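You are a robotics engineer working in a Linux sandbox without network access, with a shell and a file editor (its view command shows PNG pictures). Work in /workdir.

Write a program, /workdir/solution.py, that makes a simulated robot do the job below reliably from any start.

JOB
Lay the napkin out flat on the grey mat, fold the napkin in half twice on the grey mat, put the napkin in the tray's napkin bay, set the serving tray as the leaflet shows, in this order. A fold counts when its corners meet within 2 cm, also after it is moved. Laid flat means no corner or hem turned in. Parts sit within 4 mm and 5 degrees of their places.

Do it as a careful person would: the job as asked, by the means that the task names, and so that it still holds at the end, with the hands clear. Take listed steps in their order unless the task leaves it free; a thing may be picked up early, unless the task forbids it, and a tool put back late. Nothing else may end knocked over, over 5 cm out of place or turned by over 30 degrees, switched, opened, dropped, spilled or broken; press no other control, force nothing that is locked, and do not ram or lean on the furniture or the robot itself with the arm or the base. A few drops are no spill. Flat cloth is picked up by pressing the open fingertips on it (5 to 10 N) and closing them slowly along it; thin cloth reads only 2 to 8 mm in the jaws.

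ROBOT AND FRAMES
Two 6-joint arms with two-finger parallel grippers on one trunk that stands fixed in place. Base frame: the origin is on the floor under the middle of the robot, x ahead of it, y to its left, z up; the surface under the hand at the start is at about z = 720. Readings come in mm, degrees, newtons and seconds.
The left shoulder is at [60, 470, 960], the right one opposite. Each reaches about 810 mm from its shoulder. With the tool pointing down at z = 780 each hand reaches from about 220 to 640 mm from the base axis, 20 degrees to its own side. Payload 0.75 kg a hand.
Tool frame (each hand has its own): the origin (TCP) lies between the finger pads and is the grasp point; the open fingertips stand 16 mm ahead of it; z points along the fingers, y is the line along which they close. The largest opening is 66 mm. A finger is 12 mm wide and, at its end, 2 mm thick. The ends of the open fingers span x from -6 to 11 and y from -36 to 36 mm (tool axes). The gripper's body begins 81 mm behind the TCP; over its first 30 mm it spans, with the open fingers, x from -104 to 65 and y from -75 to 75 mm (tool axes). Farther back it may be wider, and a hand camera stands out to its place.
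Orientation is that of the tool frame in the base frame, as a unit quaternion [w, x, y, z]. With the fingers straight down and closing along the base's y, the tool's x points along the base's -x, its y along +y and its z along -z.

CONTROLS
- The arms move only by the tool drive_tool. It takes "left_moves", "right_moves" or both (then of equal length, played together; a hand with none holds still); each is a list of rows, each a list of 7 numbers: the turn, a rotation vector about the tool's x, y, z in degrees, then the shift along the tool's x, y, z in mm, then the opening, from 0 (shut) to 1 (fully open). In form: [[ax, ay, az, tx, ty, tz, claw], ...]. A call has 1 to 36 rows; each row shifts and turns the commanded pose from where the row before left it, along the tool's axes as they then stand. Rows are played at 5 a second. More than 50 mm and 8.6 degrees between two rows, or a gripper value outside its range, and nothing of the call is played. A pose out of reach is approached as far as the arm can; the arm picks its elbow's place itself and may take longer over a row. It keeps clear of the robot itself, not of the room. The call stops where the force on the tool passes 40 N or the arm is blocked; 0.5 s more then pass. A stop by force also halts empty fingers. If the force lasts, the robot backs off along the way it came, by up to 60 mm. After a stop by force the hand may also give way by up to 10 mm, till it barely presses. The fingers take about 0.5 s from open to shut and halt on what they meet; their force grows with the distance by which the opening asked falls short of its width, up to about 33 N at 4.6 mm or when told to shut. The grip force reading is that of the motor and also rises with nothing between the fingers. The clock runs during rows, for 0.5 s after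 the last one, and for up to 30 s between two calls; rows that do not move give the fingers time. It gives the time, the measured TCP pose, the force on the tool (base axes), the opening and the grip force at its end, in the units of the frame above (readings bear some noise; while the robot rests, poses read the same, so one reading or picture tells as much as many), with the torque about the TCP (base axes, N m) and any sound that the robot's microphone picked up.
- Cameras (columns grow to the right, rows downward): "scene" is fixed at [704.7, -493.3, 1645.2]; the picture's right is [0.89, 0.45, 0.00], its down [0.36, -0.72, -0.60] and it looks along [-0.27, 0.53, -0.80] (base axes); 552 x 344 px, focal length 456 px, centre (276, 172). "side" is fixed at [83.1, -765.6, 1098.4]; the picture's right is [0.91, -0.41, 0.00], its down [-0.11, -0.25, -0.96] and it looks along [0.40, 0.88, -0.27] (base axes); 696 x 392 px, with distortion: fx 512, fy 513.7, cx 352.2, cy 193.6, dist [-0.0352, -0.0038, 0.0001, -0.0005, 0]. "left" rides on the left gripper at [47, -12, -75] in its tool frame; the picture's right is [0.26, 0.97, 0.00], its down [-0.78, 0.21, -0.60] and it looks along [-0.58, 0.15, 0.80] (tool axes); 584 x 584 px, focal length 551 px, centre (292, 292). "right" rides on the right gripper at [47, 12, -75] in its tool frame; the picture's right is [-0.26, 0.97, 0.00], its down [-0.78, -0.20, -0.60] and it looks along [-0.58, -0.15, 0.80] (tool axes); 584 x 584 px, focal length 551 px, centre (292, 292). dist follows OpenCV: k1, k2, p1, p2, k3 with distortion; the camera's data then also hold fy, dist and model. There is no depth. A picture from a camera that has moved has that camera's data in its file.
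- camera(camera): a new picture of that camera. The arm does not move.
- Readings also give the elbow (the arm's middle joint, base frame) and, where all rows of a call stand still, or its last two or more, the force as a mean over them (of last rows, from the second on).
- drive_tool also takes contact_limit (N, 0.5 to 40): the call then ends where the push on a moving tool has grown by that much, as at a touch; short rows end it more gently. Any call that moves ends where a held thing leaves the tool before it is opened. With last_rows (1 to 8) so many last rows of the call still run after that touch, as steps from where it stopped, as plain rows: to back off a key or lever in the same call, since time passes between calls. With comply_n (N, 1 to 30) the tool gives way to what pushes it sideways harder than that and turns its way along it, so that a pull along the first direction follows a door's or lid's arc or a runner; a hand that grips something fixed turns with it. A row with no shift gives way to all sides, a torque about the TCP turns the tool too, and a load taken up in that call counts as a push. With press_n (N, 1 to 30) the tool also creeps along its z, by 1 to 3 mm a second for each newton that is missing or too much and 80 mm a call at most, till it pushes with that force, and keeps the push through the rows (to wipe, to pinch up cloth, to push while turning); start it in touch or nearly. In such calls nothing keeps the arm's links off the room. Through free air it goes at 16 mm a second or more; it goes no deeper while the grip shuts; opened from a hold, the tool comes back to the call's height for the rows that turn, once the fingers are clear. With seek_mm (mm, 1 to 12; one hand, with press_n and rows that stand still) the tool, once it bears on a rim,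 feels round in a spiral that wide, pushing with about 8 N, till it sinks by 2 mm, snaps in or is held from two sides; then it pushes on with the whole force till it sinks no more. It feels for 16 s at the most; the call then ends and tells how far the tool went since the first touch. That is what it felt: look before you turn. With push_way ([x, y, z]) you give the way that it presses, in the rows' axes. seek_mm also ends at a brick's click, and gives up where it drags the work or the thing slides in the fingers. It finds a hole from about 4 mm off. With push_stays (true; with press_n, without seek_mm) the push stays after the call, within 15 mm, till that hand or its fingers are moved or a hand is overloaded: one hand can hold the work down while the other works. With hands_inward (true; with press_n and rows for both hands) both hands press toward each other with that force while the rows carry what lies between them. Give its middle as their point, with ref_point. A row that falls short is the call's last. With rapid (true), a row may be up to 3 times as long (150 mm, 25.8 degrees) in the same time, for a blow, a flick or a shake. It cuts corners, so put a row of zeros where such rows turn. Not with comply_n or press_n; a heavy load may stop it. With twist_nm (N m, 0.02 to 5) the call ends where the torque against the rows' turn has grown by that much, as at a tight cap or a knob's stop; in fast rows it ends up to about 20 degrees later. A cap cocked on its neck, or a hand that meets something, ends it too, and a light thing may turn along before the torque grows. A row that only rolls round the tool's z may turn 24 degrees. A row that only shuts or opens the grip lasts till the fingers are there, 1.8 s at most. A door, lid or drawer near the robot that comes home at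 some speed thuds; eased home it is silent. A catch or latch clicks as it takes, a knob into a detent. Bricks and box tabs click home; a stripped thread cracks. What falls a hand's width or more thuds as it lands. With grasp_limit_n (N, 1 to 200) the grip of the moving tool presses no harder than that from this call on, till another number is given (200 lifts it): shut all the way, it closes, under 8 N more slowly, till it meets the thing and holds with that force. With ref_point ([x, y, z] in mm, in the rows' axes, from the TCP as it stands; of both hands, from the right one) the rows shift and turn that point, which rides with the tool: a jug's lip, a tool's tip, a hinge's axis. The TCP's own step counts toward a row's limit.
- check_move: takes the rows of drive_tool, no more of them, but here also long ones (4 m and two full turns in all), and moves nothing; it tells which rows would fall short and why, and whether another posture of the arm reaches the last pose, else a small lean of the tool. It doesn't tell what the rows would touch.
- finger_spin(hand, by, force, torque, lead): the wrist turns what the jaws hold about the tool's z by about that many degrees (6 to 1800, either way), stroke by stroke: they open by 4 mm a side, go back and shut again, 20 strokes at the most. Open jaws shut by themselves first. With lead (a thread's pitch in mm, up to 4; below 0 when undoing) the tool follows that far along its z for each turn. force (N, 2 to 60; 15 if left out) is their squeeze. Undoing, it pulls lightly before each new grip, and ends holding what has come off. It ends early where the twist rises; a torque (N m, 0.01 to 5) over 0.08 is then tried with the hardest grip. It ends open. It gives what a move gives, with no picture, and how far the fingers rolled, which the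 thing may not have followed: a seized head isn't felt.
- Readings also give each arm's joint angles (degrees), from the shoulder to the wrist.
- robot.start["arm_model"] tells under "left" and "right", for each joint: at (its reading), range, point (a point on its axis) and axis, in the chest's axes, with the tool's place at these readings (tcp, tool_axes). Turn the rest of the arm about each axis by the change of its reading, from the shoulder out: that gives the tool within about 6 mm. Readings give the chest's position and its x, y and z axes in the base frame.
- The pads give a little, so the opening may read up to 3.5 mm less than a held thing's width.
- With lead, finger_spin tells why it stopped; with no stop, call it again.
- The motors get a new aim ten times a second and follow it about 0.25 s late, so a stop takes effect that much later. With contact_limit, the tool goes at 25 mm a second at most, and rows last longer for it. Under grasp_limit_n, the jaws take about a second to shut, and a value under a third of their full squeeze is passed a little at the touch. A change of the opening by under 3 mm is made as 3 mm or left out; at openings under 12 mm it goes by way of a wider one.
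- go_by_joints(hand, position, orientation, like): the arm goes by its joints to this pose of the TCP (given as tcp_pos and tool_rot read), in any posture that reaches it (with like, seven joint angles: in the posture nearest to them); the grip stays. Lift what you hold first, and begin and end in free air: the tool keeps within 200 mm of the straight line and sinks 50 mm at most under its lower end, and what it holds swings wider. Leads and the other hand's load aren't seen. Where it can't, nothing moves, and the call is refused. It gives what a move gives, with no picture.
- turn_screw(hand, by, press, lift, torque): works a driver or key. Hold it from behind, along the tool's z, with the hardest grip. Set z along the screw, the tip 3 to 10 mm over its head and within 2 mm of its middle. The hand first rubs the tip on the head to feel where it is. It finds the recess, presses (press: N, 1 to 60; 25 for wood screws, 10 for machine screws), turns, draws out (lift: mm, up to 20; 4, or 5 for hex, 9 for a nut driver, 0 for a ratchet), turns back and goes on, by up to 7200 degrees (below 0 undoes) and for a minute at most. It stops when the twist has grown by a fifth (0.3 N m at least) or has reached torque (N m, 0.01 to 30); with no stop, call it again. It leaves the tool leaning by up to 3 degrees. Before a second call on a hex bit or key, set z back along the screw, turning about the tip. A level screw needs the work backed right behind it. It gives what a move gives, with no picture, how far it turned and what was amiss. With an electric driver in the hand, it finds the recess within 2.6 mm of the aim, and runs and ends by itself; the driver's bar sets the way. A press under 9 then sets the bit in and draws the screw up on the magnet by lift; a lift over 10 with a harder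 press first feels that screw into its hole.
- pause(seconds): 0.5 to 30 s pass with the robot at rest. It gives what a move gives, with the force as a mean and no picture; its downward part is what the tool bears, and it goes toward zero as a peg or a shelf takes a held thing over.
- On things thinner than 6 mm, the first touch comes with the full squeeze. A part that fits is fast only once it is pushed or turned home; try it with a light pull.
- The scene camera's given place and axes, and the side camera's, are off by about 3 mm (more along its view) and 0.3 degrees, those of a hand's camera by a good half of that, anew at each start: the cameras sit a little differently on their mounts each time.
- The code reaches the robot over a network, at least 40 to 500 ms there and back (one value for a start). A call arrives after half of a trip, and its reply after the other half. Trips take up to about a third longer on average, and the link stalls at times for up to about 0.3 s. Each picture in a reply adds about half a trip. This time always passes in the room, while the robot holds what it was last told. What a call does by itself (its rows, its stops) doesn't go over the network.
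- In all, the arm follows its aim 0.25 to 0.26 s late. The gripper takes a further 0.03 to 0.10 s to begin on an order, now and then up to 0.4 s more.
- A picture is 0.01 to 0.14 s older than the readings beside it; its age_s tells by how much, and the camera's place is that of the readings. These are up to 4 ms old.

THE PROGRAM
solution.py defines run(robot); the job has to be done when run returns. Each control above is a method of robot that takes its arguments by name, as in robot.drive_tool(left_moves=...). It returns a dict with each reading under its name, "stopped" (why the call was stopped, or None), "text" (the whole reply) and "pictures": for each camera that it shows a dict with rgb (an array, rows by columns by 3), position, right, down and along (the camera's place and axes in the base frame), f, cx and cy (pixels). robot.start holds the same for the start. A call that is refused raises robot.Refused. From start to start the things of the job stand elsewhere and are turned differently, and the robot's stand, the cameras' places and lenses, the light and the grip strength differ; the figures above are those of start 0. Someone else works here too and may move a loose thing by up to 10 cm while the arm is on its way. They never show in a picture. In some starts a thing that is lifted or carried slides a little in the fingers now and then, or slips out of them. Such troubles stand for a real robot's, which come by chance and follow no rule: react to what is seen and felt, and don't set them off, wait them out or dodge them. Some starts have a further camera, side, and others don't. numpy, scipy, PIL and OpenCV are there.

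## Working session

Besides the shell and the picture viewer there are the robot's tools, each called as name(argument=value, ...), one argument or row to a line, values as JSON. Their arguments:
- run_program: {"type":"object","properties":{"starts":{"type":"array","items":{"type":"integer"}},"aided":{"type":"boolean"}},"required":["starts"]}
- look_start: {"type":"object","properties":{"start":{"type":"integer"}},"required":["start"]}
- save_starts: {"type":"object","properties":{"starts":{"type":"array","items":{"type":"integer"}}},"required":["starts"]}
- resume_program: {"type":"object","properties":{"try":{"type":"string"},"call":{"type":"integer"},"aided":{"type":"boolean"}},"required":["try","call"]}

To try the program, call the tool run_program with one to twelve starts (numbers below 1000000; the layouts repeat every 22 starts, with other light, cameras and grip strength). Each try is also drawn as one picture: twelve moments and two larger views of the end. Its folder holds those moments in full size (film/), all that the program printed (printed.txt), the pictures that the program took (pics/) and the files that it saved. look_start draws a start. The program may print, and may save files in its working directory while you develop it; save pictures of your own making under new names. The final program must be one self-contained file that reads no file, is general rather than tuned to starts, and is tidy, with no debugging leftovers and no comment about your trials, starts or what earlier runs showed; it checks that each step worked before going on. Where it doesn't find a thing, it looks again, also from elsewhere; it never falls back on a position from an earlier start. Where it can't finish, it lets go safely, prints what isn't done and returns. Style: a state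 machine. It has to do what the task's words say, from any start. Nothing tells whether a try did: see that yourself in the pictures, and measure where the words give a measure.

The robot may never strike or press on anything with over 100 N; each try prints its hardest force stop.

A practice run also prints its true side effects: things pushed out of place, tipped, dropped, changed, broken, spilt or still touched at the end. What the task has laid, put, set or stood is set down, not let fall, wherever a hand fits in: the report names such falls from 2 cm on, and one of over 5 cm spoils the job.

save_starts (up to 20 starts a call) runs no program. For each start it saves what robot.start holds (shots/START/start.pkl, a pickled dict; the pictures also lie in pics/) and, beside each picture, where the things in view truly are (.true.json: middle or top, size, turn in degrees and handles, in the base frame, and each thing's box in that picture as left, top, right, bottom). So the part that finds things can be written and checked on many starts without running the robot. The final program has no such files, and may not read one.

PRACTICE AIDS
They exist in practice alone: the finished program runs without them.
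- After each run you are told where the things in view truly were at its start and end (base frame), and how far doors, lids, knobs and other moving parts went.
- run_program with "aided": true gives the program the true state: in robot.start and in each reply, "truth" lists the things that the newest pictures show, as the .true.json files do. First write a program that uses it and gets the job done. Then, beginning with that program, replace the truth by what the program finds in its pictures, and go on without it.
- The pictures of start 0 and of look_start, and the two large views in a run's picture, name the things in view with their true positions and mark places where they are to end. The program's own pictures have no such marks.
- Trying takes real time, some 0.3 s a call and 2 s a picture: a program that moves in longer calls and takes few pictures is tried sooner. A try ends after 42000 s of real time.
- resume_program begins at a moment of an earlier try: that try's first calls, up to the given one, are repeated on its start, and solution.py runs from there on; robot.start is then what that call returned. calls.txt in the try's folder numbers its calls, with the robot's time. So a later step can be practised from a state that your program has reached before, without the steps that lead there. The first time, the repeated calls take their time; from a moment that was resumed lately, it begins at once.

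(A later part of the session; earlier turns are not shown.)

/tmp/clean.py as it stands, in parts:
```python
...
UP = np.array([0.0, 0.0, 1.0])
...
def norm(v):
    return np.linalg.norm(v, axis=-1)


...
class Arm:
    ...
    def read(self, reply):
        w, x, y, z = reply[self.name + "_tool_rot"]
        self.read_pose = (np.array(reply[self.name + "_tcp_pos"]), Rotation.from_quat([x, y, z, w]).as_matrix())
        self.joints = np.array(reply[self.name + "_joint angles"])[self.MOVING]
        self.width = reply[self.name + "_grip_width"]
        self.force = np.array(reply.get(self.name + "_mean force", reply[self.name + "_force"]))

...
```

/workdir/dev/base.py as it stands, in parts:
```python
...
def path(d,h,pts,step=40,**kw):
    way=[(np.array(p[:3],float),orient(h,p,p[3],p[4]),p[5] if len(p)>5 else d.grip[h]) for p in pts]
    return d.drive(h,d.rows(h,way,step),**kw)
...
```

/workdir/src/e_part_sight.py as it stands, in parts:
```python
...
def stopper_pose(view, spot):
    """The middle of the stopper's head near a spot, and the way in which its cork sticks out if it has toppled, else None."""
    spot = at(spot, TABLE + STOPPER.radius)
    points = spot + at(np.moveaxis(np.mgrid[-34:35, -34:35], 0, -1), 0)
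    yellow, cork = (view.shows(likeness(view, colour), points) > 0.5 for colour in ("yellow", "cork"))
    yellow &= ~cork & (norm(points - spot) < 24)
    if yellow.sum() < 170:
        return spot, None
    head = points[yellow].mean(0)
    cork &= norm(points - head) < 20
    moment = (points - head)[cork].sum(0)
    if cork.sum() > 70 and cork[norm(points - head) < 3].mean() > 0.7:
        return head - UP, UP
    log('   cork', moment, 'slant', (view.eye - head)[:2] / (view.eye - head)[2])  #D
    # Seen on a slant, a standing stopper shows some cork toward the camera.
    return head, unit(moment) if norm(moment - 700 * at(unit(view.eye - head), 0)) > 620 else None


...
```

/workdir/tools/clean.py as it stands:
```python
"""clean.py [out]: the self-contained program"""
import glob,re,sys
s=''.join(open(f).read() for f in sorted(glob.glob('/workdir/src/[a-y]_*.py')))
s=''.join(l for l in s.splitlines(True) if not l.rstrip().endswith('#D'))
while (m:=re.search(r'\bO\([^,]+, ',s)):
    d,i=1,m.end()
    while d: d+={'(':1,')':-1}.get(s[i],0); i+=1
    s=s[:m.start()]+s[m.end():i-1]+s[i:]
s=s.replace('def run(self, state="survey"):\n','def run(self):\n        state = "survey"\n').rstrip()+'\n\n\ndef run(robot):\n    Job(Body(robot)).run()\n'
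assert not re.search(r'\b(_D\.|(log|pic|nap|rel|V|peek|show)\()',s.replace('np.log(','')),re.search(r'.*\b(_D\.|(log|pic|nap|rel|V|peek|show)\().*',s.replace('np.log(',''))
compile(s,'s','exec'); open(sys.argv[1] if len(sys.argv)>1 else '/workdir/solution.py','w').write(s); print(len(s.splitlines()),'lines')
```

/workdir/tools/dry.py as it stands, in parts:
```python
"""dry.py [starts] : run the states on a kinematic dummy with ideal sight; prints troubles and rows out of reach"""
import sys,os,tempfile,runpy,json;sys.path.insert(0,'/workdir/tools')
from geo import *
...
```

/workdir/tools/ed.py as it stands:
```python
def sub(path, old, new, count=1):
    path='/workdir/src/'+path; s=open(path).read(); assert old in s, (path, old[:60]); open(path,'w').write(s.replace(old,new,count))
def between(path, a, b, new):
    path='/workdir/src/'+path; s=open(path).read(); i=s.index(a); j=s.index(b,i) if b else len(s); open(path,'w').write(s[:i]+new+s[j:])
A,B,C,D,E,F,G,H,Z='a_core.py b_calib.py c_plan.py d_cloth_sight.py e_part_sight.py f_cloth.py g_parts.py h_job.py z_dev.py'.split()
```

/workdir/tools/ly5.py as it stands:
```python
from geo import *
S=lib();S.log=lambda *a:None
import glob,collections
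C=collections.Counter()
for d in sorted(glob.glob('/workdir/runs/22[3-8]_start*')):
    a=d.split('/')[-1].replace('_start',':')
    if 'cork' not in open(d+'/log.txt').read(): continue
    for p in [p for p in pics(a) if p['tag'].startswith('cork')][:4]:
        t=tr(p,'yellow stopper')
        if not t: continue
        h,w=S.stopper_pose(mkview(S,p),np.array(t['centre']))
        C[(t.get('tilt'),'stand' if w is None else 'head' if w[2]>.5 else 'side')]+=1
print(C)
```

```bash
cd /workdir; python3 - <<'E'
import sys;sys.path.insert(0,'/workdir/tools')
from ed import *
sub(E,'''    cork &= norm(points - head) < 20
    moment = (points - head)[cork].sum(0)
    if cork.sum() > 70 and cork[norm(points - head) < 3].mean() > 0.7:
        return head - UP, UP
''','''    if yellow[norm(points - head) < 4].mean() < 0.3:
        return head - UP, UP
    moment = (points - head)[cork & (norm(points - head) < 20)].sum(0)
''')
sub(E,'yellow.sum() < 170','yellow.sum() < 150')
E
cd tools; python3 ly5.py; cd ..; python3 tools/clean.py /tmp/clean.py; awk '/def touch\(/{exit} {print}' /tmp/clean.py
```

```text
Counter({(0, 'stand'): 16, (93, 'side'): 13, (180, 'head'): 7, (66, 'side'): 4})
2499 lines
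"""Lay out and fold a napkin, put it in the tray's bay and set the condiment tray.

Lengths are in mm and angles in degrees; places are in the robot's base frame.
"""
import warnings
from collections import Counter
from contextlib import suppress

import cv2
import numpy as np
from scipy import ndimage
from scipy.optimize import least_squares
from scipy.spatial.transform import Rotation

TABLE = 720.0
UP = np.array([0.0, 0.0, 1.0])


class Trouble(Exception):
    """A step did not work out."""


# ---------------------------------------------------------------- geometry

def turn(*vector):
    return Rotation.from_rotvec(np.ravel(vector), degrees=True).as_matrix()


def turn_vector(matrix):
    return Rotation.from_matrix(matrix).as_rotvec(degrees=True)


def turn_between(a, b):
    axis = np.cross(a, b)
    return turn(unit(axis) * np.degrees(np.arctan2(norm(axis), np.dot(a, b))))


def norm(v):
    return np.linalg.norm(v, axis=-1)


def unit(v):
    v = np.asarray(v, float)
    return v / np.maximum(norm(v), 1e-9)[..., None]


def heading(angle):
    angle = np.radians(angle)
    return np.stack([np.cos(angle), np.sin(angle), 0 * angle], -1)


def bearing(v):
    return np.degrees(np.arctan2(v[..., 1], v[..., 0]))


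def wrap(angle, period=360.0):
    return (angle + period / 2) % period - period / 2


def at(p, z):
    return np.insert(np.asarray(p, float)[..., :2], 2, z, axis=-1)


def ease(t):
    return t * t * (3 - 2 * t)


# -------------------------------------------------------------------- arms

JAW = 66.0          # widest opening
TIP = 16.0          # the fingertips stand this far ahead of the TCP
ROLL = 168.0        # the wrist rolls this far either way
FINGERS_DOWN = np.diag([-1.0, 1.0, -1.0])
CAMERA_PLACE, CAMERA_SIGHT = np.array([47.0, -12.0, -75.0]), np.array([-0.58, 0.15, 0.80])


def facing(yaw, lean=0.0, side=0.0):
    """Tool axes with the fingers down and closing across yaw, then leaning toward it and to its left."""
    return turn(0, 0, yaw) @ turn(side, -lean, 0) @ FINGERS_DOWN


class Arm:
    """Kinematics of one arm, with the offsets between its motors and its links."""

    LINKS = np.array([[0, 0, 0], [60, 0, 300], [0, 0, 300], [0, 0, 0], [0, 0, 0], [0, 0, 200]], float)
    MOVING = [0, 1, 3, 4, 5, 6]
    GIVE = np.array([0, 1.75, 2.1, 0, 0, 0]) * 1e-4     # degrees for each N mm
    BENCH = np.array([208.0, 615.0, 836.0])     # a corner of the bench that the arms stand on
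    HAND = np.array([[-30, 0, -96, 44], [0, 0, -96, 38], [0, 0, -150, 14],
                     [0, 0, -200, 10], [0, 60, -96, 24], [0, -60, -96, 24]], float)  # balls round the hand: place in tool axes, radius

    def __init__(self, name, start):
        model = start["arm_model"][name]
        self.name, self.side = name, 1 if name == "left" else -1
        self.shoulder = np.array(model["point"][1]) + start["chest position"]
        s = model["axis"][0][2]
        self.axes = np.array([[0, 0, s], [0, 1, 0], [0, 1, 0], [0, 0, s], [0, 1, 0], [0, 0, s]], float)
        self.limits = np.array(model["range"])[self.MOVING]
        self.offsets = np.zeros(6)
        self.mount = np.zeros(6)
        self.lag, self.slack, self.friction = np.zeros(6), np.zeros(6), np.ones(6)
        self.read(start)
        self.command = self.read_pose
        self.opening = min(self.width, JAW)

    def read(self, reply):
        w, x, y, z = reply[self.name + "_tool_rot"]
        self.read_pose = (np.array(reply[self.name + "_tcp_pos"]), Rotation.from_quat([x, y, z, w]).as_matrix())
        self.joints = np.array(reply[self.name + "_joint angles"])[self.MOVING]
        self.width = reply[self.name + "_grip_width"]
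        self.force = np.array(reply.get(self.name + "_mean force", reply[self.name + "_force"]))

    def chain(self, q):
        """The tool's pose, and each joint's axis and place."""
        p, R, axes, places = self.shoulder, np.eye(3), [], []
        for axis, link, angle in zip(self.axes, self.LINKS, q):
            axes.append(R @ axis)
            places.append(p)
            R = R @ turn(axis * angle)
            p = p + R @ link
        return p, R, np.array(axes), np.array(places)

    def solve(self, p, R, near=np.zeros(6)):
        """Joint angles for a pose, elbow up and forearm rolled as in near; None if it is too far or too near."""
        wrist = p - R @ self.LINKS[5] - self.shoulder
        upper, fore, far = norm(self.LINKS[1]), norm(self.LINKS[2]), norm(wrist)
        if not 60 < far < upper + fore - 2:
            return None
        crank = np.degrees(np.arctan2(self.LINKS[1, 0], self.LINKS[1, 2]))
        lean = np.degrees(np.arctan2(norm(wrist[:2]), wrist[2])
                          - np.arccos((upper ** 2 + far ** 2 - fore ** 2) / (2 * upper * far)))
        bend = np.degrees(np.arccos((far ** 2 - upper ** 2 - fore ** 2) / (2 * upper * fore)))
        rest = (turn(0, 0, bearing(wrist)) @ turn(0, lean + bend, 0)).T @ R
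        s = self.axes[0, 2]
        roll = s * near[3] + wrap(bearing(rest[:, 2]) - s * near[3], 180)
        rest = turn(0, 0, -roll) @ rest
        pitch = np.degrees(np.arctan2(rest[0, 2], rest[2, 2]))
        spin = bearing((turn(0, -pitch, 0) @ rest)[:, 0])
        return np.array([s * bearing(wrist), lean - crank, bend + crank, s * roll, pitch, s * spin])

    def posture(self, p, R):
        """The joint angles for a pose close to the present one."""
        q = self.solve(p, R, self.joints)
        if q is None:
            raise Trouble(f"the {self.name} hand cannot reach {np.round(p)}")
        return q

    def reaches(self, p, R, spare=1.0):
        q, margin = self.solve(p, R), spare * np.array([2, 2, 2, 5, 5, 5])
        if q is None or not 23 + margin[2] < q[2] < 155 - margin[2]:
            return False
        hand = p + self.HAND[:, :3] @ R.T
        if np.any(norm(np.maximum(np.abs(hand) - self.BENCH, 0)) < self.HAND[:, 3] + 4 * spare) or p[0] < 190 and p[2] < 880:
            return False
        q = q - self.offsets
        return bool(np.all(q > self.limits[:, 0] + margin) and np.all(q < self.limits[:, 1] - margin))

    def line(self, first, p, R):
        """Joint angles that take the TCP straight from a posture to a pose, without swinging the wrist over."""
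        last = self.solve(p, R)
        if last is None:
            raise Trouble(f"the {self.name} hand cannot reach {np.round(p)}")
        ends = np.array([[*place, *self.stance(place, axes)] for place, axes in (self.chain(first)[:2], (p, R))])
        keys = np.linspace(*ends, 13)
        try:
            q = [first]
            for key in keys[1:-1]:
                q.append(self.solve(key[:3], self.nearest_attitude(key[:3], *key[3:], spare=0.0), q[-1]))
            q = np.array(q + [self.solve(p, R, q[-1])])
            steps = np.abs(np.diff(q[:, 3:], axis=0))
            if (steps.max() < 40 and np.abs(q[:, 3]).max() < 140 and np.abs(q[:, 5]).max() < 174
                    and steps[np.abs(q[1:, 4]) < 8, 0].sum() < 6):
                return q
        except Trouble:
            pass
        if abs(last[4]) < 3:
            last[3], last[5] = first[3], np.clip(last[3] + last[5] - first[3], -ROLL, ROLL)
        q = np.linspace(first, last, 13)
        share = np.concatenate([[0], np.cumsum(np.clip(np.abs(q[1:, 4] + q[:-1, 4]) / 2 - 6, 0.01, 15))])
        rolled = first[3] + (last[3] - first[3]) * share / share[-1]
        q[:, 3], q[:, 5] = rolled, np.clip(q[:, 5] + q[:, 3] - rolled, -174, 174)
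        for joints, key in zip(q[1:-1], keys[1:-1]):
            for _ in range(4):
                here, _, axes, places = self.chain(joints)
                step = np.linalg.lstsq(np.cross(axes[:3], here - places[:3]).T, key[:3] - here, rcond=0.05)[0]
                joints[:3] = np.clip(joints[:3] + np.clip(np.degrees(step), -15, 15), [-170, -100, 25], [170, 68, 153])
        return q

    def yielding(self, q, newtons):
        """How far beyond a posture the soft joints must be sent to press down that hard in it."""
        p, _, axes, places = self.chain(q)
        return (np.cross(p - places, -UP) * axes).sum(1) * self.GIVE * newtons

    def play(self, q):
        """How far friction holds each joint behind its aim; the shoulder's grows with its load."""
        out = norm((self.chain(q)[3][5] - self.shoulder)[:2])
        return self.friction * [0.1, 0.07 + 0.0017 * out, 0.26, 0.1, 0.15, 0.1]

    def strength(self, p, R):
        """How hard the hand can press down in a pose before a joint is sent to its limit."""
        q = self.solve(p, R)
        return next((newtons for newtons in range(32, 0, -4) if self.reaches(*self.chain(q + self.yielding(q, newtons))[:2], 0.3)), 0)

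    def row(self, p, R, opening):
        """The row that moves the command on to a pose; slack keeps which way each joint was last pulled."""
        (last_p, last_R), self.command, self.opening = self.command, (p, R), opening
        before, after = self.solve(last_p, last_R, self.joints), self.solve(p, R, self.joints)
        if before is not None and after is not None:
            self.slack = np.clip(self.slack + wrap(after - before) / self.play(after), -1, 1)
        return [float(v) for v in (*turn_vector(last_R.T @ R), *(last_R.T @ (p - last_p)), np.clip(opening / JAW, 0, 1))]

    def gauge(self):
        """Note how far the joints lag behind their aims; the hand must be free."""
        self.lag = self.posture(*self.command) - self.posture(*self.read_pose)

    def error(self, q, offsets=None):
        """The shift and turn that take a read pose to the true one."""
        p, R = self.chain(q)[:2]
        true_p, true_R = self.chain(q + (self.offsets if offsets is None else offsets))[:2]
        change = true_R @ R.T
        return true_p - change @ p, change

    @property
    def pose(self):
        shift, change = self.error(self.joints)
        return shift + change @ self.read_pose[0], change @ self.read_pose[1]

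    @property
    def place(self):
        return self.pose[0]

    @property
    def tips(self):
        p, R = self.pose
        return p + R[:, 2] * TIP

    @property
    def holds(self):
        return self.opening == 0 and self.width > 0.25

    def azimuth(self, p):
        return bearing(np.asarray(p[:2]) - self.shoulder[:2])

    def attitude(self, p, lean=0.0, roll=0.0, side=0.0):
        """Fingers down, rolled about themselves, then leaning away from the shoulder and to its left."""
        return facing(self.azimuth(p), lean, side) @ turn(0, 0, -roll)

    def stance(self, p, R):
        """The lean, roll and side that attitude() takes for this pose."""
        local = turn(0, 0, -self.azimuth(p)) @ R
        swing = turn_between(-UP, local[:, 2])
        side, back, _ = turn_vector(swing)
        return -back, bearing((swing.T @ local @ FINGERS_DOWN)[:, 0]), side

    def nearest_attitude(self, p, lean, roll, side=0.0, spare=1.0):
        """The attitude, with its lean changed as little as the arm's reach demands."""
        for change in sorted(range(-70, 71), key=abs):
            R = self.attitude(p, lean + change, roll, side)
            if self.reaches(p, R, spare):
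                return R
        raise Trouble(f"the {self.name} hand cannot reach {np.round(p)}")

    def aim(self, p, lean=0.0, yaw=None, opening=None):
        """A stop for Body.go(); with the fingers down the camera looks toward yaw and they close across it."""
        return self.rolled(p, lean, 0.0 if yaw is None else np.clip(wrap(yaw - self.azimuth(p)), -ROLL, ROLL), opening)

    def rolled(self, p, lean, roll, opening=None):
        p = np.asarray(p, float)
        return p, self.nearest_attitude(p, lean, roll), opening

    def handy(self, p, yaw, most=90.0):
        """Of yaw and its opposite, the one that rolls the wrist less, and by no more than most."""
        return self.azimuth(p) + np.clip(wrap(yaw - self.azimuth(p), 180), -most, most)

    def poised(self, spot, R, opening=None):
        """A stop with the fingertips on a spot, leaning away from R as little as the reach demands."""
        out = np.cross(heading(self.azimuth(spot)), UP)
        for lean in sorted(range(-30, 61, 2), key=abs):
            axes = turn(out * lean) @ R
            if self.reaches(spot - axes[:, 2] * TIP, axes, 1.5):
                return spot - axes[:, 2] * TIP, axes, opening
        raise Trouble(f"the {self.name} hand cannot reach {np.round(spot)}")

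    def standing(self, spot, yaw, lean=0.0):
        """Tool axes with both fingertips on a spot, closing across yaw and leaning as near to lean as may be."""
        for change in sorted(range(-44, 45, 2), key=abs):
            R = facing(yaw, lean + change)
            if all(self.reaches(spot - R[:, 2] * TIP + rise * UP, R, spare) for rise, spare in ((-24, 0), (0, 1.5), (50, 1.5))):
                return R
        raise Trouble(f"the {self.name} hand cannot stand at {np.round(spot)}")

    def can_stand(self, spot, yaw):
        try:
            return self.standing(spot, yaw) is not None
        except Trouble:
            return False

    def standing_yaw(self, spot, yaw):
        """The yaw nearest to that one, or to its opposite, at which the hand can stand on a spot."""
        yaws = [self.handy(spot, yaw, most) for most in (90, 60, 45, 30, 20, 10, 0)]
        return next((yaw for yaw in yaws if self.can_stand(spot, yaw)), yaws[-1])

    def pointing(self, p, yaw, lean, opening=None):
        """A stop with the fingers as near to that yaw and lean as the reach allows."""
        ways = [(way, change) for way in np.linspace(yaw, self.azimuth(p), 6) for change in range(-30, 22, 3)]
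        for way, change in sorted(ways, key=lambda option: abs(option[0] - yaw) + abs(option[1])):
            if self.reaches(p, facing(way, lean + change)):
                return p, facing(way, lean + change), opening
        raise Trouble(f"the {self.name} hand cannot reach {np.round(p)}")

    def within_reach(self, x, radius):
        """The spot on the table at that x and that far from the shoulder, toward the other arm."""
        across = np.sqrt(radius ** 2 - (x - self.shoulder[0]) ** 2)
        return np.array([x, self.shoulder[1] - self.side * across, TABLE])

    def overlooking(self, spot, height, rolls=(0,)):
        """A stop from which the camera looks down at a spot, as steeply as the arm allows with one of the rolls."""
        out = heading(self.azimuth(spot))
        ways = [(slant, share, roll) for slant in range(0, 66, 3) for share in (1.0, 0.88, 0.76) for roll in rolls]
        for slant, share, roll in sorted(ways, key=lambda way: way[0] - 200 * way[1] + abs(way[2]) / 30):
            stop = self.sighting(spot + height * share * (turn(np.cross(out, UP) * slant) @ UP), spot, bearing(out) + roll)
            if stop:
                return stop
        raise Trouble(f"the {self.name} camera cannot look at {np.round(spot)}")

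    def sighting(self, eye, target, yaw=None):
        """A stop that puts the hand's camera at eye, looking at target; None if it is out of reach."""
        mirror = np.array([1, self.side, 1])
        way = unit(np.asarray(target, float) - eye)
        yaw = bearing(way) if yaw is None else yaw
        tilt = np.degrees(np.arctan2(way @ heading(yaw), -way[2]))
        R = facing(yaw, tilt - 36)
        R = turn_between(R @ (CAMERA_SIGHT * mirror), way) @ R
        p = eye - R @ (CAMERA_PLACE * mirror)
        return (p, R, JAW) if self.reaches(p, R) else None


# ---------------------------------------------------------------- pictures

FINGER_SHAPES = ([[0, 118], [135, 105], [132, 195], [0, 435]],
                 [[445, 245], [472, 192], [584, 255], [584, 584], [505, 584]])


class View:
    """A picture with its camera; a hand camera's place follows the arm's calibration."""

    def __init__(self, name, picture, arm=None):
        self.name, self.arm, self.rgb = name, arm, np.asarray(picture["rgb"])
        self.focal = np.array([picture["f"], picture.get("fy", picture["f"])])
        self.centre = np.array([picture["cx"], picture["cy"]])
        self.bulge = np.array(picture.get("dist", [0.0, 0.0]))[:2]
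        u, _, v = np.linalg.svd(np.array([picture["right"], picture["down"], picture["along"]]).T)
        self.given = (np.array(picture["position"], float), u @ v)
        self.joints = arm.joints if arm else None
        self.width = arm.width if arm else None
        self.locate()

    def located(self, offsets, mount):
        p, R = self.given
        shift, change = self.arm.error(self.joints, offsets)
        return shift + change @ (p + R @ mount[3:]), change @ R @ turn(mount[:3])

    def locate(self):
        self.eye, self.axes = self.located(self.arm.offsets, self.arm.mount) if self.arm else self.given

    def project(self, points):
        """Pixel indices of points; those behind the camera land far outside."""
        c = (np.asarray(points, float) - self.eye) @ self.axes
        x = np.where(c[..., 2:] > 1, c[..., :2] / np.maximum(c[..., 2:], 1), 50.0)
        r2 = np.minimum((x ** 2).sum(-1, keepdims=True), 1.5)
        return x * (1 + self.bulge[0] * r2 + self.bulge[1] * r2 ** 2) * self.focal + self.centre - 0.5

    def own_rays(self, pixels):
        x = seen = (np.asarray(pixels, float) + 0.5 - self.centre) / self.focal
        for _ in range(4):
            r2 = (x ** 2).sum(-1, keepdims=True)
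            x = seen / (1 + self.bulge[0] * r2 + self.bulge[1] * r2 ** 2)
        return unit(np.concatenate([x, np.ones_like(x[..., :1])], -1))

    def on_level(self, pixels, z):
        rays = self.own_rays(pixels) @ self.axes.T
        return self.eye + rays * ((z - self.eye[2]) / np.minimum(rays[..., 2:], -1e-3))

    def shows(self, image, points):
        """What an image of this view holds at a grid of points; NaN where they are not seen."""
        image = image.astype(np.float32)
        image[self.free() == 0] = np.nan
        return cv2.remap(image, self.project(points).astype(np.float32), None, cv2.INTER_LINEAR,
                         borderValue=(np.nan,) * 3)

    def free(self):
        """The part of the picture that the open fingers leave free."""
        mask = np.ones(self.rgb.shape[:2], np.uint8)
        if self.arm:
            for shape in FINGER_SHAPES:
                cv2.fillPoly(mask, [np.array(shape)], 0)
            mask = cv2.erode(mask if self.name == "left" else mask[:, ::-1].copy(), np.ones((11, 11), np.uint8))
        return mask


# ------------------------------------------------------------------ motion

class Body:
    """Both arms and the cameras, moved in true poses."""

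    ROW_MM, ROW_DEGREES, ROWS = 46.0, 7.9, 36

    def __init__(self, robot):
        self.robot = robot
        self.left, self.right = Arm("left", robot.start), Arm("right", robot.start)
        self.arms, self.time = (self.left, self.right), robot.start["time"]

    def other(self, arm):
        return self.right if arm is self.left else self.left

    def take(self, reply):
        for arm in self.arms:
            arm.read(reply)
        self.time = reply["time"]
        return reply

    def view(self, camera):
        arm = camera if isinstance(camera, Arm) else None
        name = arm.name if arm else camera
        return View(name, self.robot.camera(camera=name)["pictures"][name], arm)

    def wait(self, seconds):
        self.take(self.robot.pause(seconds=seconds))

    def drive(self, aims, **options):
        """Play rows through the aims, {arm: [(place, axes, opening), ...]} as the motors read them.

        Returns why they were cut short, or None.
        """
        count = len(next(iter(aims.values())))
        for first in range(0, count, self.ROWS):
            moves = {arm.name + "_moves": [arm.row(*pose) for pose in poses[first:first + self.ROWS]] for arm, poses in aims.items()}
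            reply = self.take(self.robot.drive_tool(**moves, **options))
            stopped = reply["stopped"] or next((key for key in reply if "out of reach" in key), None)
            if stopped:
                for arm in aims:
                    arm.command, arm.slack = arm.read_pose, np.zeros(6)
                return stopped
        return None

    def follow(self, curves, speed=200.0, **options):
        """Move along curves, {arm: t -> (joint angles, opening)} with t from 0 to 1, at up to speed mm/s."""
        gaps = {}
        for arm, curve in curves.items():
            p, R = arm.chain(curve(0)[0] - arm.offsets)[:2]
            gaps[arm] = arm.command[0] - p, turn_vector(arm.command[1] @ R.T)

        def aims_at(arm, times):
            for t in times:
                q, opening = curves[arm](t)
                p, R = arm.chain(q - arm.offsets)[:2]
                left = max(0.0, 1 - 4 * t)
                yield p + gaps[arm][0] * left, turn(gaps[arm][1] * left) @ R, opening

        fine = np.linspace(0, 1, 61)
        effort = np.zeros(len(fine) - 1)
        for arm, curve in curves.items():
            poses = list(aims_at(arm, fine))
            effort = np.maximum(effort, np.abs(np.diff([curve(t)[0] for t in fine], axis=0)).max(1) / 14)
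            effort = np.maximum(effort, [max(norm(b[0] - a[0]) / min(speed / 5, self.ROW_MM),
                                             norm(turn_vector(a[1].T @ b[1])) / self.ROW_DEGREES)
                                         for a, b in zip(poses, poses[1:])])
        done = np.concatenate([[0], np.cumsum(effort + 1e-6)])
        ramp = 2 if done[-1] > 2 else 0
        for count in range(int(np.ceil(done[-1])) + ramp, 400):
            steps = np.minimum(np.minimum(np.arange(count) + 1, count - np.arange(count)), ramp + 1)
            times = np.interp(np.cumsum(steps) / steps.sum() * done[-1], done, fine)
            aims = {arm: list(aims_at(arm, times)) for arm in curves}
            if all(norm(b[0] - a[0]) < 49.5 and norm(turn_vector(a[1].T @ b[1])) < 8.5
                   for arm, poses in aims.items() for a, b in zip([arm.command] + poses, poses)):
                return self.drive(aims, **options)
        raise Trouble("no smooth way was found for the arm")

    def route(self, arm, *stops):
        """A curve from here through stops (place, axes, opening); None keeps a value."""
        joints, openings = [arm.joints + arm.offsets], [arm.opening]
        for p, R, opening in stops:
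            if R is None:
                R = arm.nearest_attitude(p, *arm.stance(*arm.chain(joints[-1])[:2]))
            joints += list(arm.line(joints[-1], p, R)[1:])
            openings.append(openings[-1] if opening is None else opening)
        table = np.column_stack([joints, np.interp(np.linspace(0, 1, len(joints)), np.linspace(0, 1, len(openings)), openings)])

        def curve(t):
            row = np.array([np.interp(t, np.linspace(0, 1, len(table)), column) for column in table.T])
            return row[:6], row[6]
        return curve

    def move(self, stops, **options):
        """Take arms through their stops, {arm: [stop, ...]}; a way that falls short is taken up again."""
        for _ in range(3):
            stopped = self.follow({arm: self.route(arm, *way) for arm, way in stops.items()}, **options)
            if not stopped:
                return
            for arm in stops:
                if f"({arm.name} hand): the held thing left" in stopped:
                    self.grip(arm, max(arm.width, 24))
            if "out of reach" not in stopped:
                raise Trouble(stopped)
            stops = {arm: way[-1:] for arm, way in stops.items()}
        raise Trouble("an arm did not get where it was sent")

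    def go(self, arm, *stops, **options):
        self.move({arm: stops}, **options)

    def go_both(self, left_stops, right_stops, **options):
        self.move({self.left: left_stops, self.right: right_stops}, **options)

    def grip(self, arm, opening, rows=1, **options):
        return self.drive({arm: [(*arm.command, w) for w in np.linspace(arm.opening, opening, rows + 1)[1:]]},
                          **options)

    def play_joints(self, arm, aims):
        """Send the motors through (joint angles, opening), in as many rows as that takes."""
        poses = [(*arm.command, arm.opening)]
        for q, opening in aims:
            (last_p, last_R, last_opening), (p, R) = poses[-1], arm.chain(q - arm.offsets)[:2]
            twist = turn_vector(R @ last_R.T)
            for share in np.linspace(0, 1, 2 + int(max(norm(p - last_p) / self.ROW_MM, norm(twist) / self.ROW_DEGREES)))[1:]:
                poses.append((last_p + (p - last_p) * share, turn(twist * share) @ last_R, last_opening + (opening - last_opening) * share))
        return self.drive({arm: poses[1:]})

    def feel_friction(self, arm):
        """Come to the present posture from either side, to learn how far friction holds the shoulder and the elbow back."""
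        q, lags = arm.posture(*arm.command) + arm.offsets, []
        for way in (1, -1):
            self.play_joints(arm, [(q - way * step, arm.opening) for step in (2, 4, 4, 3, 2, 1.2, 0.5, 0)])
            arm.gauge()
            lags.append(arm.lag)
        arm.friction[1:3] *= np.clip((lags[0] - lags[1]) / 2 / arm.play(q), 0.3, 2)[1:3]

    def trace(self, arm, poses, newtons=0.0, openings=None):
        """Take a free hand exactly through poses (place, axes): each joint is sent ahead by its play, the way it turns."""
        arm.gauge()
        last, pulled, aims = arm.solve(*arm.pose, arm.joints), arm.slack, []
        play = arm.play(last)
        sag = arm.lag - play * pulled
        for (p, R), opening in zip(poses, openings or [arm.opening] * len(poses)):
            q = arm.posture(p, R)
            moved = np.abs(q - last) > 0.12
            pulled, last = np.where(moved, np.sign(q - last), pulled), np.where(moved, q, last)
            arm.lag = sag + play * pulled
            aims.append((q + arm.yielding(q, newtons) + arm.lag, opening))
        return self.play_joints(arm, aims)

    def settle(self, arm, p, R=None, within=1.5, tries=3):
        """Work off what the soft joints lag behind a pose."""
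        for _ in range(tries):
            here, axes = arm.pose
            twist = np.zeros(3) if R is None else turn_vector(R @ axes.T)
            if norm(p - here) < within and norm(twist) < within / 2:
                break
            step = (p - here) * min(1.0, 20 / max(norm(p - here), 1e-6))
            if self.drive({arm: [(arm.command[0] + step, turn(np.clip(twist, -3, 3)) @ arm.command[1], arm.opening)]}):
                break

    def bear(self, arm, poses, newtons):
        """Press the fingertips down through poses (place of the tips, axes, opening)."""
        postures = [(arm.posture(tips - R[:, 2] * TIP, R), opening) for tips, R, opening in poses]
        return self.play_joints(arm, [(q + arm.yielding(q, newtons) + arm.lag, opening) for q, opening in postures])
```

```bash
cd /workdir; grep -n "view(\"\|View(\|\.bulge\|view\.name\|view\.width\|view\.arm\|\*\*options\|contact_limit\|grasp_limit" /tmp/clean.py | cut -c1-150; grep -n "view\|View" src/z_dev.py dev/main.py | cut -c1-160; python3 - <<'E'
import ast,re,builtins
src=open('/tmp/clean.py').read(); T=ast.parse(src)
names=[n.name for n in ast.walk(T) if isinstance(n,(ast.FunctionDef,ast.ClassDef))]+[t.id for n in ast.walk(T) if isinstance(n,ast.Assign) for x in n.targets for t in ast.walk(x) if isinstance(t,ast.Name)]+[n.attr for n in ast.walk(T) if isinstance(n,ast.Attribute) and isinstance(n.ctx,ast.Store)]
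loads={n.id for n in ast.walk(T) if isinstance(n,ast.Name) and isinstance(n.ctx,ast.Load)}|{n.attr for n in ast.walk(T) if isinstance(n,ast.Attribute) and isinstance(n.ctx,ast.Load)}|{n.value for n in ast.walk(T) if isinstance(n,ast.Constant) and isinstance(n.value,str)}
print('unused',sorted(set(names)-loads))
g={};exec(compile(src,'c','exec'),g)
import symtable
def walk(t):
    for s in t.get_symbols():
        if s.is_global() and s.is_referenced() and s.get_name() not in g and not hasattr(builtins,s.get_name()): print('undefined',t.get_name(),s.get_name())
    for c in t.get_children(): walk(c)
walk(symtable.symtable(src,'c','exec'))
for f in ast.walk(T):
    if isinstance(f,ast.FunctionDef):
        st={n.id for n in ast.walk(f) if isinstance(n,ast.Name) and isinstance(n.ctx,ast.Store)}|{a.arg for a in f.args.args}
        ld={n.id for n in ast.walk(f) if isinstance(n,ast.Name) and isinstance(n.ctx,ast.Load)}
        u=st-ld-{'_','self'}
        if u: print('unused local',f.name,u)
print([ (i+1,len(l)) for i,l in enumerate(src.split('\n')) if len(l)>140])
J=g['Job']; states=set(re.findall(r'"([a-z_]+)"',src))&set(dir(J)); print('no fallback',states-set(g['FALLBACK']), set(g['FALLBACK'])-set(dir(J)))
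E
tail -8 /tmp/clean.py; cat tools/dry.py | head -30 | cut -c1-170
```

```text
351:        self.bulge = np.array(picture.get("dist", [0.0, 0.0]))[:2]
371:        return x * (1 + self.bulge[0] * r2 + self.bulge[1] * r2 ** 2) * self.focal + self.centre - 0.5
377:            x = seen / (1 + self.bulge[0] * r2 + self.bulge[1] * r2 ** 2)
425:        return View(name, self.robot.camera(camera=name)["pictures"][name], arm)
430:    def drive(self, aims, **options):
438:            reply = self.take(self.robot.drive_tool(**moves, **options))
446:    def follow(self, curves, speed=200.0, **options):
476:                return self.drive(aims, **options)
494:    def move(self, stops, **options):
497:            stopped = self.follow({arm: self.route(arm, *way) for arm, way in stops.items()}, **options)
508:    def go(self, arm, *stops, **options):
509:        self.move({arm: stops}, **options)
511:    def go_both(self, left_stops, right_stops, **options):
512:        self.move({self.left: left_stops, self.right: right_stops}, **options)
514:    def grip(self, arm, opening, rows=1, **options):
516:                          **options)
747:        eyes, axes = map(np.array, zip(*[view.located(*x[view.arm]) for view in views]))
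763:    owner = np.array([arms.index(view.arm) for view in views])
src/z_dev.py:38:    _D.tag = tag; v = b.view(cam); _D.tag = ''; return v
unused ['_', '__init__', 'on_level']
unused local check_square {'frame'}
unused local best_move {'cost'}
[(658, 141), (1144, 143), (1178, 143), (1665, 142), (2068, 150), (2102, 149), (2141, 147), (2177, 146), (2199, 148), (2355, 149)]
no fallback {'recover', 'finish'} set()
                # The last two come of a picture in which too little of what is sought shows.
                print(f"{self.body.time:.0f} s, {state}: {trouble}")
                self.troubles, self.fallback, state = self.troubles + 1, FALLBACK.get(state, self.fallback), "recover"
        self.finish()


def run(robot):
    Job(Body(robot)).run()
"""dry.py [starts] : run the states on a kinematic dummy with ideal sight; prints troubles and rows out of reach"""
import sys,os,tempfile,runpy,json;sys.path.insert(0,'/workdir/tools')
from geo import *
d=tempfile.mkdtemp(suffix='_start0'); os.chdir(d)
G={'__name__':'sol'}; exec(compile(open('/workdir/solution.py').read(),'solution.py','exec'),G); S=types.SimpleNamespace(**G)
UP=S.UP
class Fake:
    class Refused(Exception): pass
    def __init__(s,no):
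        s.start=dict(load(no)); s.st={k:v for k,v in s.start.items() if k not in('pictures','text','arm_model')}
        s.arms={n:S.Arm(n,s.start) for n in('left','right')}; s.pose={n:a.read_pose for n,a in s.arms.items()}; s.said=set(); s.near=1e9; s.track=[]
    def say(s,*a):
        if (S._D.state,a[0],a[1]) not in s.said: s.said.add((S._D.state,a[0],a[1])); print('   ',S._D.state,*a)
    def rep(s): return dict(s.st,stopped=None,text='')
    def drive_tool(s,**kw):
        n_=len(kw.get('left_moves',kw.get('right_moves')))
        for k in range(n_):
          for n,a in s.arms.items():
            if n+'_moves' not in kw: continue
            r=kw[n+'_moves'][k]; P,R=s.pose[n]; q=np.array(s.st[n+'_joint angles'])[a.MOVING]
            if max(np.linalg.norm(r[:3])/8.6,np.linalg.norm(r[3:6])/50)>(3 if kw.get('rapid') else 1): s.say('long row',n,r)
            P=P+R@r[3:6]; R=R@S.turn(r[:3]); s.st[n+'_grip_width']=max(r[6]*66,2.2)
            if not a.reaches(P,R,0): s.say('unreachable',n,P,a.solve(P,R))
            q2=a.solve(P,R,q)
            if q2 is not None:
                if abs(q2-q).max()>30: s.say('jump',n,q,q2)
                q=q2
            s.pose[n]=(P,R); x,y,z,w=Rot.from_matrix(R).as_quat()
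            s.st.update({n+'_tcp_pos':P,n+'_tool_rot':[w,x,y,z],n+'_joint angles':np.insert(q,2,0)})
          B={n:s.balls(n) for n in s.arms}; g=(np.linalg.norm(B['left'][:,None,:3]-B['right'][None,:,:3],axis=-1)-B['left'][:,None,3]-B['right'][None,:,3]).min()
```

```bash
cd /workdir; ls; grep -n "spare" src/*.py; grep -n "PATIENCE" src/*.py; grep -n "on_level" src/*.py dev/*.py tools/*.py | head; cat mk.sh; cat tools/clean.py
```

```text
__pycache__
cmd
dev
go.sh
looks.pkl
mk.sh
old
pics
plan.json
runs
shots
solution.py
squares.pkl
src
src_103
src_130
src_171
src_176
src_182
src_188
src_213
src_214a
src_215a
src_216
src_219
src_220
src_221
src_225
src_227
start0
tools
var
view
src/a_core.py:148:    def reaches(self, p, R, spare=1.0):
src/a_core.py:149:        q, margin = self.solve(p, R), spare * np.array([2, 2, 2, 5, 5, 5])
src/a_core.py:153:        if np.any(norm(np.maximum(np.abs(hand) - self.BENCH, 0)) < self.HAND[:, 3] + 4 * spare) or p[0] < 190 and p[2] < 880:
src/a_core.py:168:                q.append(self.solve(key[:3], self.nearest_attitude(key[:3], *key[3:], spare=0.0), q[-1]))
src/a_core.py:255:    def nearest_attitude(self, p, lean, roll, side=0.0, spare=1.0):
src/a_core.py:259:            if self.reaches(p, R, spare):
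src/a_core.py:288:            if all(self.reaches(spot - R[:, 2] * TIP + rise * UP, R, spare) for rise, spare in ((-24, 0), (0, 1.5), (50, 1.5))):
src/f_cloth.py:515:        """How much room is to spare, at the tightest place, for folding the strip where it lies."""
src/f_cloth.py:537:    def check_gap(self, gap, spare=0.0):
src/f_cloth.py:539:        if gap > O(_D.state, np.interp(self.body.time, (PATIENCE / 2, PATIENCE), (17, 24)) + spare):
src/f_cloth.py:671:        self.check_gap(self.corner_gap(fresh=not self.visits["stow"]), spare=5)
src/f_cloth.py:7:PATIENCE = 4800.0       # after so many seconds the napkin is not taken up anew
src/f_cloth.py:66:        if body.time > PATIENCE:
src/f_cloth.py:539:        if gap > O(_D.state, np.interp(self.body.time, (PATIENCE / 2, PATIENCE), (17, 24)) + spare):
src/a_core.py:380:    def on_level(self, pixels, z):
cd /workdir; F=""; for n in "$@"; do F="$F dev/$n.py"; done; cat src/[a-y]_*.py src/z_dev.py $F > solution.py; python3 -m py_compile solution.py
"""clean.py [out]: the self-contained program"""
import glob,re,sys
s=''.join(open(f).read() for f in sorted(glob.glob('/workdir/src/[a-y]_*.py')))
s=''.join(l for l in s.splitlines(True) if not l.rstrip().endswith('#D'))
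while (m:=re.search(r'\bO\([^,]+, ',s)):
    d,i=1,m.end()
    while d: d+={'(':1,')':-1}.get(s[i],0); i+=1
    s=s[:m.start()]+s[m.end():i-1]+s[i:]
s=s.replace('def run(self, state="survey"):\n','def run(self):\n        state = "survey"\n').rstrip()+'\n\n\ndef run(robot):\n    Job(Body(robot)).run()\n'
assert not re.search(r'\b(_D\.|(log|pic|nap|rel|V|peek|show)\()',s.replace('np.log(','')),re.search(r'.*\b(_D\.|(log|pic|nap|rel|V|peek|show)\().*',s.replace('np.log(',''))
compile(s,'s','exec'); open(sys.argv[1] if len(sys.argv)>1 else '/workdir/solution.py','w').write(s); print(len(s.splitlines()),'lines')
```

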